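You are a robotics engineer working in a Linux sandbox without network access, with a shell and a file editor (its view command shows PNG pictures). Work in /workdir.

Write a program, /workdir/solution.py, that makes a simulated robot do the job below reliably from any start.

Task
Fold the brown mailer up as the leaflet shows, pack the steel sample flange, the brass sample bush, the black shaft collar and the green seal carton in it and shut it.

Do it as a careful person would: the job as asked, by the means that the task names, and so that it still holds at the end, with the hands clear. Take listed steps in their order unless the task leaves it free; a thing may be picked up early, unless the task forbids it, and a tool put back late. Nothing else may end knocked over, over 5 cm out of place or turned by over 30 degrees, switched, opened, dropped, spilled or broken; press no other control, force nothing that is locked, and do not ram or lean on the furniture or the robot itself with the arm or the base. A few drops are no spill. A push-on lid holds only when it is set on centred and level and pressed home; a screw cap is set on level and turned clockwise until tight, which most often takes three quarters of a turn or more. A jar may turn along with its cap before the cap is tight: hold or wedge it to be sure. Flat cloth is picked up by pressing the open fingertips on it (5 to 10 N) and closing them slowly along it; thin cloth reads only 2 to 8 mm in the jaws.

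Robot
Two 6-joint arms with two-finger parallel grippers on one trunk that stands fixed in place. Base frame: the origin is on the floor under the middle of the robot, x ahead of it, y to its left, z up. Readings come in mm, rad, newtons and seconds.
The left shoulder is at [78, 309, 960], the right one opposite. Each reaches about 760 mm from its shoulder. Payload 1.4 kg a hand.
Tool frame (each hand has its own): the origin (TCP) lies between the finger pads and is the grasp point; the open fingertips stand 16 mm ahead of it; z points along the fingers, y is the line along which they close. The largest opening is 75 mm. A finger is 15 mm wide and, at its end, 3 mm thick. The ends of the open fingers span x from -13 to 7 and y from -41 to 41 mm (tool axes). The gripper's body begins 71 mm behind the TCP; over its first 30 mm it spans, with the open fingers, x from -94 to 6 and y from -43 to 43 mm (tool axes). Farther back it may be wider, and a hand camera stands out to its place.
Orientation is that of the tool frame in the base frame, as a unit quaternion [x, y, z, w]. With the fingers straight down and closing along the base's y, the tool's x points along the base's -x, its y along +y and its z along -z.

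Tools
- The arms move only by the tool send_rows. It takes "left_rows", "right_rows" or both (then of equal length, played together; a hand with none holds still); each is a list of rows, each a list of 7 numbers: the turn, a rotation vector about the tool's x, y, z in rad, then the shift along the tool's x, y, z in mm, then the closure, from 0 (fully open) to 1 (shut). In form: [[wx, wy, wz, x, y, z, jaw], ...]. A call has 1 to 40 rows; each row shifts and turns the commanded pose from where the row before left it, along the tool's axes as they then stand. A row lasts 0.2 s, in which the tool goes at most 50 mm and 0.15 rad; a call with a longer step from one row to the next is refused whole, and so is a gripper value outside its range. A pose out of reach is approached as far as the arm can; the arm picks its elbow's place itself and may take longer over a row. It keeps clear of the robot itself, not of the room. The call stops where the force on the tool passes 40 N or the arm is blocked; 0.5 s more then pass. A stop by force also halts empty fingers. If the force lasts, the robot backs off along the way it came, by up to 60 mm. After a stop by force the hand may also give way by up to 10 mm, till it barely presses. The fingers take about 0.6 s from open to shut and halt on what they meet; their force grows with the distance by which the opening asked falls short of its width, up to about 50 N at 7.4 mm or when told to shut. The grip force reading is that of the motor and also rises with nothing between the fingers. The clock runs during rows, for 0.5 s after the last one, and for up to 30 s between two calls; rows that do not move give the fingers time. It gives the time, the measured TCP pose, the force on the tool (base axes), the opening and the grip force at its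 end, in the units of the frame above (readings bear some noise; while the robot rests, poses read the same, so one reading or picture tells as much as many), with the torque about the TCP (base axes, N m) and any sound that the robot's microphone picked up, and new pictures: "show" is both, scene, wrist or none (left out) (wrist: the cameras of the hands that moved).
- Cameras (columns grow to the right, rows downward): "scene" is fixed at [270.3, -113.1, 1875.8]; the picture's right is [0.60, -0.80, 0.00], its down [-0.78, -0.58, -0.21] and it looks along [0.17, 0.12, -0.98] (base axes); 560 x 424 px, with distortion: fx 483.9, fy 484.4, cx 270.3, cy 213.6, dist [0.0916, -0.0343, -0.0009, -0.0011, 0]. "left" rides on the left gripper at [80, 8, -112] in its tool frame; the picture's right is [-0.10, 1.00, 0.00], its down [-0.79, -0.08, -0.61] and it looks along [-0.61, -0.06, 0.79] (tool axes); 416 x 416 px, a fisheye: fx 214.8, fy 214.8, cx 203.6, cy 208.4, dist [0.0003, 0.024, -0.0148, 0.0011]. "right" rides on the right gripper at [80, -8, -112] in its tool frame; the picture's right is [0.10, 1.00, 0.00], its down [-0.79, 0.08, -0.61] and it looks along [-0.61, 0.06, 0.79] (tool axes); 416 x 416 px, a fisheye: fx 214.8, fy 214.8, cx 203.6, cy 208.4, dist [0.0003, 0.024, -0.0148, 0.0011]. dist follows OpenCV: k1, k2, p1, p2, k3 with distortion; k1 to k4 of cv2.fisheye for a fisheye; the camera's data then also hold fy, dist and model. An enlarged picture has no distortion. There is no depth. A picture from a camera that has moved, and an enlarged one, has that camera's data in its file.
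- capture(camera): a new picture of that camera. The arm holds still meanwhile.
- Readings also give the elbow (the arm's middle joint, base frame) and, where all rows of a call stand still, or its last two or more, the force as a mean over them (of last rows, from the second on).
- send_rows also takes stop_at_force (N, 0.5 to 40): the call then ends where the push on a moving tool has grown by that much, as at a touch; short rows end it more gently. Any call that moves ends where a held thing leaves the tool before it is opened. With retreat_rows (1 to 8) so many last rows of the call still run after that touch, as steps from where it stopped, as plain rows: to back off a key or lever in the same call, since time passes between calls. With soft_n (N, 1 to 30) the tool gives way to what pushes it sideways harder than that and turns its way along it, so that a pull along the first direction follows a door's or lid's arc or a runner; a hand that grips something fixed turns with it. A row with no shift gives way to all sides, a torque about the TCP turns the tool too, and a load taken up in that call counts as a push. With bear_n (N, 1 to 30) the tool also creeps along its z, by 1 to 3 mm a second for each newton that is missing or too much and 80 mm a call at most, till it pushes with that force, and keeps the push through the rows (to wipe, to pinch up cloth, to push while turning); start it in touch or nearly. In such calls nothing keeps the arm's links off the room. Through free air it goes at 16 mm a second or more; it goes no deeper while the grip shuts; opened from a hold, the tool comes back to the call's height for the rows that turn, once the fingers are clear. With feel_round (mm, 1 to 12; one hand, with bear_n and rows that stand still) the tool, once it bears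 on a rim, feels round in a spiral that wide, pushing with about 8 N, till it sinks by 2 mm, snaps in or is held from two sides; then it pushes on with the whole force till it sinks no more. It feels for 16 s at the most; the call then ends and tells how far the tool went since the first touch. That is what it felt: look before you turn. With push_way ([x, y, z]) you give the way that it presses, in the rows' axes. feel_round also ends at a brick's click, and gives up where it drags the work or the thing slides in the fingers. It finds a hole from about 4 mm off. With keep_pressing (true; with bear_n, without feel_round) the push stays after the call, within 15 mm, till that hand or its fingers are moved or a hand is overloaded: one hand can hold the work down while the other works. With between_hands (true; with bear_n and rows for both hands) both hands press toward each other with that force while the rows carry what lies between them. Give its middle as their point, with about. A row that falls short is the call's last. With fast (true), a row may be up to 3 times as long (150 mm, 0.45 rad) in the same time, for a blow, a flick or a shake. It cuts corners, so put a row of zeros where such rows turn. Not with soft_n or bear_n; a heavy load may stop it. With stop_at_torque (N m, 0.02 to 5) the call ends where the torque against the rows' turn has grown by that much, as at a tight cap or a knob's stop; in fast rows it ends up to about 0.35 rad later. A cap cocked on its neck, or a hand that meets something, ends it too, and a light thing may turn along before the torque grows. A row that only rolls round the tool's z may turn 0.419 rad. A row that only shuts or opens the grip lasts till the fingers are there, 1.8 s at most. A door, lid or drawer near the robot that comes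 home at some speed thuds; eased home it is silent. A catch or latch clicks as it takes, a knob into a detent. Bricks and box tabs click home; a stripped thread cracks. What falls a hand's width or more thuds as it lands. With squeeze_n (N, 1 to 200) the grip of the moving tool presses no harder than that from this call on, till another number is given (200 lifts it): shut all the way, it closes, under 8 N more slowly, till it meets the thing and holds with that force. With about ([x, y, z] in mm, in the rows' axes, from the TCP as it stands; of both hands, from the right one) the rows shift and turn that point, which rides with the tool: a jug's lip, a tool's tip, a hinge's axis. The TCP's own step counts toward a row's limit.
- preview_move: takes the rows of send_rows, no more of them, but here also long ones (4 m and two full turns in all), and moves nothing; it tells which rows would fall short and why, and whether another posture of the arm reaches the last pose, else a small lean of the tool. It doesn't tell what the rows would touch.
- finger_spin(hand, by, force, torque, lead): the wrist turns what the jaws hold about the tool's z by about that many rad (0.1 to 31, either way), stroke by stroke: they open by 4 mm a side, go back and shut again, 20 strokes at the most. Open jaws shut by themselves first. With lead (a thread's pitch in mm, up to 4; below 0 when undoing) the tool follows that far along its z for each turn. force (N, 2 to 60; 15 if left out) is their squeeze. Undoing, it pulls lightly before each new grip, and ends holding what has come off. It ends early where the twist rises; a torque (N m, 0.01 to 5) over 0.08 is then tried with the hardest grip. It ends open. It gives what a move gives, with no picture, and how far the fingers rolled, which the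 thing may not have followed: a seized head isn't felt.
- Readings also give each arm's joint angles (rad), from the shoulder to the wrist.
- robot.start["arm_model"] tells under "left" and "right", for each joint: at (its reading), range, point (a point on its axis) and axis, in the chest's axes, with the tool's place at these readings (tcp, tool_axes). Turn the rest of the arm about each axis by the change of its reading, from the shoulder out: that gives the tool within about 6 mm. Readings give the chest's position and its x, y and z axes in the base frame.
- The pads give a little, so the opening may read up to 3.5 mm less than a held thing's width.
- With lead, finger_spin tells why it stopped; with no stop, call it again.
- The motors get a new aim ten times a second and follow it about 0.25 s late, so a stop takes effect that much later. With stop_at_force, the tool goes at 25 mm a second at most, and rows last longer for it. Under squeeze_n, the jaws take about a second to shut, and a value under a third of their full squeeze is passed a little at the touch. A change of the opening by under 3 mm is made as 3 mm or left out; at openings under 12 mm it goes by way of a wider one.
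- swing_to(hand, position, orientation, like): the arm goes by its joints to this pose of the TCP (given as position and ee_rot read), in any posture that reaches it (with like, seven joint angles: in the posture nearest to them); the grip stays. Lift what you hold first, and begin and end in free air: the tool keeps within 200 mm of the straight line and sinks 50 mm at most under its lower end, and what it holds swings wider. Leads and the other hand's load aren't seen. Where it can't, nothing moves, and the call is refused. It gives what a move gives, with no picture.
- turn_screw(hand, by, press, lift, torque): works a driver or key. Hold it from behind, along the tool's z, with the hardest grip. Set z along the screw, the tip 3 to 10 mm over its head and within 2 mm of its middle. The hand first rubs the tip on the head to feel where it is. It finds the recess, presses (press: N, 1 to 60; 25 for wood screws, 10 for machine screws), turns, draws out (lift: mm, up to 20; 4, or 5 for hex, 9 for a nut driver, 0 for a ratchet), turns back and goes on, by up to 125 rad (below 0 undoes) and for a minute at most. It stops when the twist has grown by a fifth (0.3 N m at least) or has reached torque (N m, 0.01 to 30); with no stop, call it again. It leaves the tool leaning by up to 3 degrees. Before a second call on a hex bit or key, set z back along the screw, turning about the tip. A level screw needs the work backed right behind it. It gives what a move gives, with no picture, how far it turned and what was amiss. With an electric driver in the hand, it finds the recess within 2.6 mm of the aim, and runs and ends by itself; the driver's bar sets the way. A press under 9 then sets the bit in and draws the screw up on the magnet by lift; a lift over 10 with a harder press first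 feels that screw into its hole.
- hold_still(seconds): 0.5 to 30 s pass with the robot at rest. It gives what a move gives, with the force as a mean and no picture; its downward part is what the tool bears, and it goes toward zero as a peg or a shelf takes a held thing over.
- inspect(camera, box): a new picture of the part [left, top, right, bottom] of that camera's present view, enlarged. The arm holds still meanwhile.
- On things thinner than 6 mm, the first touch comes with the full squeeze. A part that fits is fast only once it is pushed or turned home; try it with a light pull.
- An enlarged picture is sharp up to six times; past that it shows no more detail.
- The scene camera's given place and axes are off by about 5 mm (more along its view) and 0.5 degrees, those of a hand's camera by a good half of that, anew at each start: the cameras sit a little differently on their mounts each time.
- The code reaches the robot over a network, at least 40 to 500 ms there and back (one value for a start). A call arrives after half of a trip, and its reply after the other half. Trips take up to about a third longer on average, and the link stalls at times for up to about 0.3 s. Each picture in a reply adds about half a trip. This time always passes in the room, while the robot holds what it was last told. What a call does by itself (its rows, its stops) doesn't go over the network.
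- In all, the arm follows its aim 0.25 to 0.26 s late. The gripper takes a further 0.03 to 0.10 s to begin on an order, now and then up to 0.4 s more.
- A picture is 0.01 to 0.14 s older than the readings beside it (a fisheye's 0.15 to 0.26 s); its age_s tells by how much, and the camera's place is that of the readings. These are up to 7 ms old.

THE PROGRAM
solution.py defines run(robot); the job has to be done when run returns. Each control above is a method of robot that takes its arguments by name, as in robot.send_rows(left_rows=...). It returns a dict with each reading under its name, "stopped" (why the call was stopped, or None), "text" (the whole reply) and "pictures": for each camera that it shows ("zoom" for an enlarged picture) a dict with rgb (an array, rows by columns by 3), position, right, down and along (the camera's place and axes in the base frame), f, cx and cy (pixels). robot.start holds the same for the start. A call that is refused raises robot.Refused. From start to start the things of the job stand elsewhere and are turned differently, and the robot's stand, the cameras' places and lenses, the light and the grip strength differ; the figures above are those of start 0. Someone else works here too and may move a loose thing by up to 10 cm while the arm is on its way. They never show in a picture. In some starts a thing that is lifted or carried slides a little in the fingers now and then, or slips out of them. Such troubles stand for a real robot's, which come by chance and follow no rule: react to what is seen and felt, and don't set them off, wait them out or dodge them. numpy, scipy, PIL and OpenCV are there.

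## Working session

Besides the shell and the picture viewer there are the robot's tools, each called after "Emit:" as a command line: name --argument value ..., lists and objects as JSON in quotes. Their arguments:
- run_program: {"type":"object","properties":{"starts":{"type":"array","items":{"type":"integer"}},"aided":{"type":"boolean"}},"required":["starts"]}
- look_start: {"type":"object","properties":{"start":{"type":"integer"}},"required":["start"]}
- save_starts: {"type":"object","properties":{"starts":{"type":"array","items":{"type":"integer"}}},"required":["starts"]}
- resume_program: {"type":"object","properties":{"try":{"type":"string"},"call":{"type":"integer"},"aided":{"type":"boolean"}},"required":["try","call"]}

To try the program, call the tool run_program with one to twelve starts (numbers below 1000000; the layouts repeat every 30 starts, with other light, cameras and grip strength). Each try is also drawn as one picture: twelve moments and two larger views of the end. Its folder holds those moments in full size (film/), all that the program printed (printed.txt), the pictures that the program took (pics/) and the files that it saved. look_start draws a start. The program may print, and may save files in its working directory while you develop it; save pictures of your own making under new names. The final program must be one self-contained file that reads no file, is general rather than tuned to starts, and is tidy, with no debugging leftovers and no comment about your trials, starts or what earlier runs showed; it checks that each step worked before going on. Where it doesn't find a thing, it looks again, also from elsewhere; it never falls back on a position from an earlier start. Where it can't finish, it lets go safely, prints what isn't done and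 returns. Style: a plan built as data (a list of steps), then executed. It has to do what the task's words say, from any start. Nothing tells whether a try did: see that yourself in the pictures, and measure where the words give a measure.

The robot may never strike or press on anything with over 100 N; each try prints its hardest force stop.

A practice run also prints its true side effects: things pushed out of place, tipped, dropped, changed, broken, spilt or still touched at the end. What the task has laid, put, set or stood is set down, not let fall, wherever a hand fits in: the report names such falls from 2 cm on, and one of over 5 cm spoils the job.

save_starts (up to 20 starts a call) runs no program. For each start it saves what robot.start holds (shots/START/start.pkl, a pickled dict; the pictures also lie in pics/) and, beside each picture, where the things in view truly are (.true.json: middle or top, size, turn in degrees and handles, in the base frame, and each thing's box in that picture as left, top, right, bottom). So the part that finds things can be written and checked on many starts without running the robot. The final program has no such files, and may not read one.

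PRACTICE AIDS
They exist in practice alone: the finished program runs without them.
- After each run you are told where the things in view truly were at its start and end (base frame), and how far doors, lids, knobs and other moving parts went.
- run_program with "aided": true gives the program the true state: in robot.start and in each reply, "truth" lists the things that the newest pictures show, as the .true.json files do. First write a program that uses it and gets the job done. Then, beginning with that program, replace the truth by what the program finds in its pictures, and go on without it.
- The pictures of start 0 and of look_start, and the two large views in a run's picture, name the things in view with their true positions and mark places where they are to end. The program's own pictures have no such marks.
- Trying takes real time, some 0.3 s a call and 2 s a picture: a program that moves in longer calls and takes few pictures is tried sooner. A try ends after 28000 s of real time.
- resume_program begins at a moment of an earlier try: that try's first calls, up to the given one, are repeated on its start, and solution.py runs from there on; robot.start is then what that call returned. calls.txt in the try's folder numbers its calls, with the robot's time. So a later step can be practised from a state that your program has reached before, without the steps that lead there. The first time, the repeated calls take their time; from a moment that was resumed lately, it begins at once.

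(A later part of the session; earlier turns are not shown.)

```bash
cd /workdir && ls && wc -l src/*.py && cat dev/u2.py && cat dev/mk.sh && cat src/e_fold.py
```

```text
__pycache__
bak
dev
pics
runs
shots
solution.py
src
start0
  151 src/a_geometry.py
  322 src/b_vision.py
  267 src/c_motion.py
  212 src/d_job.py
  361 src/e_fold.py
  206 src/f_pack.py
  148 src/g_shut.py
   68 src/h_plan.py
 1735 total
def run(robot):
    job=begin(robot,'069_start37');inner=Hands.send
    def send(self,*a,**k):
        inner(self,*a,**k)
        if any(f.name=='lock_tab' for f in traceback.extract_stack()):
            c='right' if D.step==14 else 'left'
            say('      ',*['%.1f'%D.ang[n] for n in (c+' outer',c+' top',c+' inner','front','back',c+' front ear',c+' back ear')])
    Hands.send=send
    steps(job,last=16,most=.5)
#!/bin/sh
cd /workdir; if [ $# -gt 0 ]; then cat src/*.py dev/hooks.py $@ > solution.py; else cat src/*.py > solution.py; fi

# ---------------------------------------------------------------- front and back wall

def hook_edge(job, s, edge, inward, R, push):
    """Sets a fingertip on the table behind an edge of the blank and leans it on that edge."""
    at, p = finger(R, -inward, 75), edge - inward * 7
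    job.swing({s: Aim(p + Z * 70, R, 75, at=at)})
    job.go({s: Aim(p + Z * 14, at=at)})
    job.go({s: [Aim(p, at=at), Aim(force=-Z * 2, at=at)]}, 8)
    p = job.arm[s].place() + inward * 10
    aims = [Aim(p, force=inward * f - Z * (3 - i / 2), at=at) for i, f in enumerate(np.linspace(3, push, 4)[1:])]
    job.go({s: aims, -s: job.brace(-s, inward * push / 2)}, 3, hold=1)
    return at, job.arm[s].place() - edge


def wall_push(job, name, u, height, angle):
    """A point on the outside of the front or back wall at that angle, and the way to push there."""
    side = 1 if name == 'back' else -1
    p, R = on_panel(name, (u, side * (51.5 + height), -2.5), {name: angle})
    return job.box.point(p), job.box.way(R[:, 2])


def bend_wall(job, s, name, u, rest, leans):
    """Pushes a wall from the angle at which it rests far past upright, so that it springs back to upright."""
    path = []
    for a in np.linspace(rest, 142, 12):
        p, way = wall_push(job, name, u, 43, a)
        R = job.box.hand(11, s * np.interp(a, (95, 155), leans), 180)
        path.append((Aim(p, R), way, crease_moment(180, a) / 45 * np.clip((a - rest + 8) / (13 + .7 * rest), 0, 1)))
    job.sweep(s, path, 4, brace=.5)


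def ease_wall(job, s, name):
    """Follows a bent wall as it springs back, and leaves it."""
    u, v, z = job.box.local(job.arm[s].place())
    height, aims = np.hypot(-s * v - 51.5, z), []
    for a in (130, 110, 90, 65):
        p, way = wall_push(job, name, u, height, a)
        aims.append(Aim(p, force=way * max(a - 80, 0) / 14))
    job.go({s: aims + [Aim(job.box.point(u, -s * 185, 85))]}, 15)


def lift_front(job, u):
    """Hooks the front wall's edge and lifts it. Tells whether the finger stayed with the wall."""
    box, aims = job.box, []
    at, off = hook_edge(job, 1, box.point(u, -109, 0), box.way(Y), box.hand(5, 10, 180), 11)
    for a in np.arange(8, 65, 8):
        p, R = on_panel('front', vec(u, -109, 0) + off @ box.R, {'front': a})
        way = box.way(R[:, 2]) * crease_moment(180, a) / 43
        aims.append(Aim(box.point(p) + .3 * way, force=box.way(R[:, 1]) * 11 + way, at=at))
    job.go({1: aims, -1: [job.brace(-1, aim.force / 2) for aim in aims]}, 8)
    p = job.arm[1].place()
    job.go({1: [Aim(p, at=at), Aim(p + box.way(0, -45, 10), at=at)], -1: job.brace(-1, Z)})
    _, v, z = box.local(p)
    reached = np.degrees(np.arctan2(z, -51.5 - v))
    if reached < 108:
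        job.folds['front'] = .6 * (reached - 13)
    return reached < 108


def fold_front(job):
    """The left hand holds the blank; the right lifts the front wall, bends it over and stays on it."""
    box, u = job.box, 25
    spot = box.point(u, 32, 3)
    job.swing({-1: Aim(spot + Z * 80, box.hand(10, -38, 180), 0)})
    job.go({-1: Aim(spot + Z * 11)})
    job.arm[-1].steady = -Z * 18
    job.go({-1: [Aim(spot), job.brace(-1, Z)]}, 8)
    if job.folds.get('front', 0) < 15:
        any(lift_front(job, u) for _ in range(3))
    job.swing({1: Aim(box.point(u, -150, 60), box.hand(11, 55, 180), 0)})
    job.go({1: Aim(box.point(u, -128, 12))})
    job.go({1: [Aim(box.point(u, -118, 4)), Aim(box.point(u, -103, 4))]}, 8)
    bend_wall(job, 1, 'front', u, np.clip(job.folds.get('front', 0) - 6, 18, 45), (55, 45))
    p = job.arm[-1].place()
    job.arm[1].steady = job.box.way(0, 4.5, -15)
    job.go({1: Aim(job.arm[1].place(), force=job.arm[1].steady), -1: [Aim(p), Aim(p + Z * 50)]})
    job.go({-1: Aim(job.box.point(10, 200, 90))})
    job.look({'front': 142, 'right front ear': -15, 'left front ear': -15})
    job.need('front', 125)


def lift_lid(job, u):
    """Hooks the flap's edge and lifts it, which leaves the lid standing a little off the table."""
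    box = job.box
    at, off = hook_edge(job, -1, box.point(u, 260.5, 0), -box.way(Y), box.hand(5, -10, 180), 6.5)
    path = []
    for a in np.linspace(0, 26, 9)[1:]:
        k = min(1, a / 15)
        p = on_panel('flap', (u, 260.5, 0), {'back': a, 'lid': 14 * k, 'flap': 6 * k})[0]
        way = unit(vec(u, 51.5, 1.5) - p)
        path.append((Aim(box.point(p) + off, force=box.way(way) * 6.5, at=at), box.way(np.cross(way, X)), 1.2 * k))
    job.sweep(-1, path, 4, brace=.5, settle=0)
    p = job.arm[-1].place()
    job.go({-1: [Aim(p, at=at), Aim(p + box.way(0, 70, 10), at=at)]}, 20)
    job.go({-1: Aim(box.point(u, 300, 70), box.hand(11, -55, 180), 0)})
    job.look({'back': 3, 'lid': 12, 'flap': 0})


def fold_back(job):
    """The left hand gets under the lid by its flap, raises the back wall with it and bends that over too."""
    u, tries = 10, 0
    while on_panel('flap', (0, 260, 0), job.folds)[0][2] < 18:
        if tries == 3:
            raise Trouble('the lid does not come off the table')
        lift_lid(job, u)
        tries += 1
    box = job.box
    job.go({-1: Aim(box.point(u, 300, 70), box.hand(11, -55, 180), 0)})

    def round_crease(a, radius):
        return box.point(u, 51.5 + radius * cosd(a), 1.5 + radius * sind(a))
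    job.go({-1: [Aim(box.point(u, 285, 12)), Aim(round_crease(3, 174))]}, 20)
    job.sweep(-1, [(Aim(round_crease(a, 176)), box.way(0, -sind(a), cosd(a)), crease_moment(180, .72 * a) / 176)
                   for a in np.arange(14, 113, 14)], 4, 25, brace=.5, settle=0)
    job.go({-1: [Aim(round_crease(a, 180)) for a in (95, 75, 55, 35)]
            + [Aim(round_crease(22, 190)), Aim(box.point(u, 130, 26))]}, 25)
    bend_wall(job, -1, 'back', u, 40, (55, 40))
    job.go({-1: Aim(wall_push(job, 'back', u, 43, 149)[0], force=box.way(0, -6, -16))}, hold=2)
    job.hands.wait(15)
    ease_wall(job, -1, 'back')
    ease_wall(job, 1, 'front')
    job.swing({s: view(s, y=-s * 40) for s in SIDE})
    job.folds.update({name: -8 for name in PANELS if 'ear' in name})
    job.look({'front': 85, 'back': 80, 'lid': 0}, 25)
    job.need('front', 80)
    job.need('back', 65)


# ---------------------------------------------------------------- holding the mailer

def astride(box, name, point, folds, lean, back=0., **aim):
    """A hand with a finger on either face of an upright panel, leaning outward, drawn back by so much."""
    s, up = np.sign(point)
    p, R = on_panel(name, (*point, 1.5), folds)
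    R = box.R @ R @ axes((-s * sind(lean), -up * cosd(lean), 0), (s, 0, 0))
    return Aim(box.point(p) - R[:, 2] * back, R, at=TCP, **aim)


def front_grip(box, s, lean, back=0., **aim):
    return astride(box, 'front', (s * 53, -85.5), {'front': 88}, lean, back, **aim)


def pinch(job, s, what, thickness=(.8, 6)):
    job.go({s: Aim(opening=0, at=job.arm[s].aim.at)}, hold=2, squeeze_n=200)
    if not thickness[0] < job.arm[s].opening < thickness[1]:
        raise Trouble('the %s is not in the fingers' % what)
    job.holds[s] = what


def hold_front(job, s, lean=28):
    """Holds the mailer down by its front wall with this hand."""
    if job.holds[s] != 'front wall' or job.arm[s].opening < .8:
        job.free_hands()
        job.look({'front': job.folds['front']})
        job.swing({s: front_grip(Frame(job.box.o, job.box.yaw, TABLE + 35), s, lean, 50, opening=30)})
        job.go({s: front_grip(job.box, s, lean, 50)})
        job.go({s: front_grip(job.box, s, lean)}, 15)
        pinch(job, s, 'front wall')
    job.go({s: front_grip(job.box, s, lean, force=-Z * 14)})
    job.look({'front': 88})


def turn_mailer(job, lean=16):
    """Takes the mailer by its front wall and turns that toward the robot."""
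    if job.holds[-1] != 'front wall':
        job.swing({1: aside(1)})
        job.go({-1: [Aim(job.box.point(-145, 170, 150), job.box.hand(10, -20, 110), 30), Aim(job.box.point(-145, 0, 150)),
                     Aim(job.box.point(-110, -55, 130), job.box.hand(15, -10, 130))]})
        job.go({-1: [front_grip(place, -1, lean, 50) for place in (Frame(job.box.o, job.box.yaw, TABLE + 30), job.box)]})
        job.go({-1: front_grip(job.box, -1, lean)}, 15)
        pinch(job, -1, 'front wall')
    for _ in range(3):
        box = job.box
        shift, turn = WORK_PLACE.o - box.o, wrap(WORK_PLACE.yaw - box.yaw)
        if norm(shift) < 10 and abs(turn) < 4:
            return
        way = [Frame(box.o + shift * t, box.yaw + turn * t, TABLE + 2 * (t < 1)) for t in np.linspace(0, 1, 10)[1:]]
        job.go({-1: [front_grip(place, -1, lean) for place in way]}, hold=2)
        job.swing({1: view(1)})
        job.box = WORK_PLACE
        job.look(slip=20)
    raise Trouble('the mailer does not follow the hand')


# ---------------------------------------------------------------- ears and side walls

def fold_ear(job, s, wall):
    """Pushes an ear round with the shut fingers, far past square. The back wall sways meanwhile."""
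    box, name, side = job.box, '%s %s ear' % (SIDE[s], wall), 1 if wall == 'back' else -1

    def hand(a):
        if wall == 'front':
            return box.hand(-s * 50, 0, 90 - s * 90)
        inward, backward, camera = [np.interp(a, (15, 30, 45, 60, 75, 90, 110, 130, 155), x) for x in (
            (60, 60, 60, 60, 57, 52, 45, 35, 25), (0, 10, 28, 42, 48, 52, 55, 56, 54), (0, 4, 12, 20, 30, 35, 25, 10, 5))]
        return box.hand(-s * inward, backward, 270 - s * camera)

    def spot(a, off=0.):
        out, up = (np.interp(a, (50, 100), (33, 29)), np.interp(a, (60, 100, 150), (17, 20, 16))) if wall == 'back' else (
            29, np.interp(a, (90, 148), (22, 16)))
        back = np.interp(a, (0, 15, 40, 80, 116, 153), (84, 94, 94, 88, 76, 64))
        p, R = on_panel(name, (s * (90 + out), side * (51.5 + up), -3.5 - off), {'front': 88, 'back': back, name: a})
        return box.point(p), box.way(R[:, 2])
    p = spot(-12, 15)[0]
    if wall == 'back':
        job.swing({s: Aim(box.point(s * 190, 0, 140), hand(0), 0)}, hold=0)
    job.swing({s: Aim(p + box.way(s * 55, 4 * side, 50), hand(0), 0)})
    job.go({s: [Aim(p + box.way(s * 30, 4 * side, 5)), Aim(p)]}, 20)
    job.sweep(s, [(Aim(spot(a)[0], hand(a)), spot(a)[1], .8 * crease_moment(52, a) / 30)
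                  for a in np.linspace(-6, 160, 12)], 3)
    job.hands.wait(4)
    job.go({s: [Aim(spot(a)[0], hand(a + 15), force=spot(a)[1] * (a - 80) / 45) for a in (130, 110)]
            + [Aim(spot(88, 6)[0], hand(100)), Aim(spot(88, 30)[0] + box.way(0, -side * 12, 22))]}, 15)
    job.folds[name] = 82


def is_raised(job, s):
    return job.folds.get(SIDE[s] + ' outer', 0) > 30


def fold_ears(job, s):
    if is_raised(job, s):
        return
    hold_front(job, -s)
    for wall in ('back', 'front'):
        fold_ear(job, s, wall)
    job.stand_back(s)
    job.look({'back': 66})


def roll_point(job, s, outer, top, inner, along, v=0., off=-3.5):
    """A point outside the inner wall with the side folded so; the way to push there, and the way along the wall."""
    side = SIDE[s]
    folds = {side + ' outer': outer, side + ' top': top, side + ' inner': inner}
    p, R = on_panel(side + ' inner', (s * (158.1 + along), v, off), folds)
    return job.box.point(p), job.box.way(R[:, 2]), job.box.way(s * R[:, 0])


def raise_side(job, s):
    """The holding hand tips the mailer; the other gets under this side and pushes it up."""
    if is_raised(job, s):
        return
    hold_front(job, -s, 14)
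    box, side, held, v = job.box, SIDE[s], job.arm[-s].aim, -15
    tip, pivot = box.R @ rot(Y, -s * 9) @ box.R.T, box.point(-s * 93, 0, 0)
    job.swing({s: Aim(box.point(s * 250, v, 60), box.hand(-s * 54, 0, 270), 0)})
    job.go({-s: Aim(pivot + tip @ (held.p - pivot), tip @ held.R, at=TCP), s: Aim(box.point(s * 240, v, 16))})
    job.go({s: [Aim(box.point(s * 225, v, 9)), Aim(box.point(s * 194, v, 9))]}, 15)
    job.go({-s: [Aim(held.p, held.R, at=TCP), held]})
    path = []
    for outer in np.linspace(12, 90, 8):
        p, way, _ = roll_point(job, s, outer, min(outer / 2, 12), 5, 35, v)
        path.append((Aim(p), way, crease_moment(105, outer) / 100))
    job.sweep(s, path, 4, 18)
    job.go({s: [Aim(roll_point(job, s, outer, 8, 2, 35, v)[0]) for outer in (70, 50, 30)]
            + [Aim(box.point(s * 235, v, 70))]}, 20)
    job.stand_back(s)
    job.folds.update({side + ' top': 4, side + ' inner': 0, side + ' front ear': 84, side + ' back ear': 80})
    job.look({side + ' outer': 45, 'back': job.folds['back']})
    job.need(side + ' outer', 32)


def wing_grip(box, s, back, lid, off=0., **aim):
    R = box.hand(-s * 50, -min(15 - off / 6, 90 - back - lid), 90 - s * 90)
    p, inward = on_panel('lid', (s * 70, 166, 1.5), {'back': back, 'lid': lid})[0], box.way(-s * 42, 0, 0)
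    return Aim(box.point(p) - R[:, 2] * off, R, at=inward @ R, **aim)


def hold_wing(job, s):
    """Takes the lid by a wing, and by that holds the back wall upright and the mailer down."""
    if job.holds[s] != 'wing':
        job.free_hands()
        job.look({'back': job.folds['back']})
        box, back, lid = job.box, job.folds['back'], job.folds['lid']
        job.swing({s: wing_grip(box, s, back, lid, 70, opening=50)})
        job.go({s: wing_grip(box, s, back, lid)}, 20)
        pinch(job, s, 'wing')
        job.go({s: [wing_grip(box, s, a, b, force=box.way(0, -f, -n))
                    for a, b, f, n in ((back, lid, 0, 8), ((back + 91) / 2, -3, 1, 10), (91, -7, 2, 13))]}, 10, hold=2)
    job.look({'back': 89, 'lid': 0})
    job.need('back', 82)


def roll_hand(job, s, lean):
    return job.box.hand(-s * lean, 27, 270)


def press_roll(job, s, newtons):
    """Lets go of the rolled side, presses on the inner edge of its top with the shut fingers, and takes it again."""
    arm, R = job.arm[s], roll_hand(job, s, 0)
    job.go({s: Aim(arm.place(), R)}, hold=2)
    u = job.box.local(arm.place())[0]
    top = job.box.point(u - s * 1.5, -16, 62)
    job.go({s: Aim(opening=20)}, hold=1, squeeze_n=200)
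    job.go({s: Aim(top + Z * 14)}, 15)
    job.go({s: Aim(top + Z * 7 + .8 * arm.lag() * (1, 1, 0), opening=0)}, hold=3)
    job.go({s: [Aim(arm.aim.p - Z * 8), Aim(force=-Z * newtons)]}, 5, hold=3)
    job.go({s: [Aim(force=-Z * 2), Aim(top + Z * 16), Aim(opening=22)]}, 10, hold=1)
    job.go({s: Aim(job.box.point(u, -13, 20))}, 12)
    job.go({s: Aim(opening=0)}, hold=2)


def lock_tab(job, s):
    """Draws the tab into its slot by rocking and sliding the fingers, and presses it home till it clicks."""
    arm = job.arm[s]
    job.go({s: Aim(arm.place(), opening=0)}, hold=2, squeeze_n=200)
    for newtons in (18, 26, 32):
        job.go({s: Aim(arm.aim.p, roll_hand(job, s, -8), force=-Z * 10)}, hold=2)
        job.go({s: Aim(arm.place(), roll_hand(job, s, -2))}, hold=4, squeeze_n=9)
        job.go({s: Aim(arm.aim.p - Z * 9, force=-Z * 12)}, hold=3)
        press_roll(job, s, newtons)
        if 'click' in job.hands.heard:
            job.locked.add(s)
            return job.go({s: Aim(arm.place(), force=-Z * 12)}, hold=2)
    raise Trouble('the tab has not clicked')


def roll_side(job, s):
    """Rolls the inner wall over the ears with one finger, pinches it to the outer wall and locks it."""
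    side, arm, v = SIDE[s], job.arm[s], -16
    if s in job.locked:
        return
    if job.holds[-s] != 'side wall':
        hold_wing(job, -s)
        job.look({side + ' outer': job.folds[side + ' outer']})
        job.need(side + ' outer', 22)
    box, inward, job.hands.heard = job.box, job.box.way(-s, 0, 0), ''

    def lean_on(which, p, lean, opening, force=(0, 0, 0)):
        R = roll_hand(job, s, lean)
        return Aim(p, R, opening, force, finger(R, which * inward, opening))
    job.swing({s: lean_on(1, box.point(s * 225, v, 125), 40, 75)})
    job.go({s: [lean_on(1, box.point(s * 205, v, 70), 40, 75), lean_on(1, box.point(s * 175, v, 62), 40, 75)]})
    path = []
    for outer, top, inner, opening, lean in ((48, 4, 0, 75, 40), (64, 6, 2, 75, 28), (80, 9, 4, 75, 20), (90, 20, 6, 75, 20),
                                             (90, 35, 9, 75, 24), (90, 48, 12, 75, 28), (90, 60, 24, 75, 32),
                                             (90, 68, 36, 70, 35), (90, 72, 43, 66, 36), (90, 75, 48, 62, 36)):
        p, way, along = roll_point(job, s, outer, top, inner, 32, v, -2)
        push = crease_moment(97, top) / 48
        path.append((lean_on(1, p, lean, opening, along * push * .6 * (inner > 20)), way, push))
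    job.sweep(s, path, 2, settle=0)
    job.go({s: lean_on(1, arm.aim.p, 36, 45, arm.aim.force)})
    p = arm.place(finger(arm.aim.R, -inward, 45))
    job.go({s: [lean_on(-1, p, 29, 38, -Z * 2), lean_on(-1, p, 20, 32, -Z * 2)]})
    p = box.point(s * 89.8, v + 3, 20)
    for _ in range(3):
        job.go({s: Aim(p + inward * 9, roll_hand(job, s, -2), 28)}, 6)
        job.go({s: [Aim(p + inward * 6, roll_hand(job, s, 0), 22), Aim(p + inward * 3, roll_hand(job, s, 5), 16),
                    Aim(p, roll_hand(job, s, 9), 8)]}, 3, hold=2, squeeze_n=200)
        if arm.opening < 12:
            break
    job.go({s: Aim(p, roll_hand(job, s, 2))})
    lock_tab(job, s)
    job.holds[s] = 'side wall'
    job.folds.update({side + ' outer': 90, side + ' top': 82, side + ' inner': 98, side + ' front ear': 90,
                      side + ' back ear': 90, 'front': 88, 'back': 89})
    job.let_go(-s)
    job.stand_back(-s)
    job.look()
```

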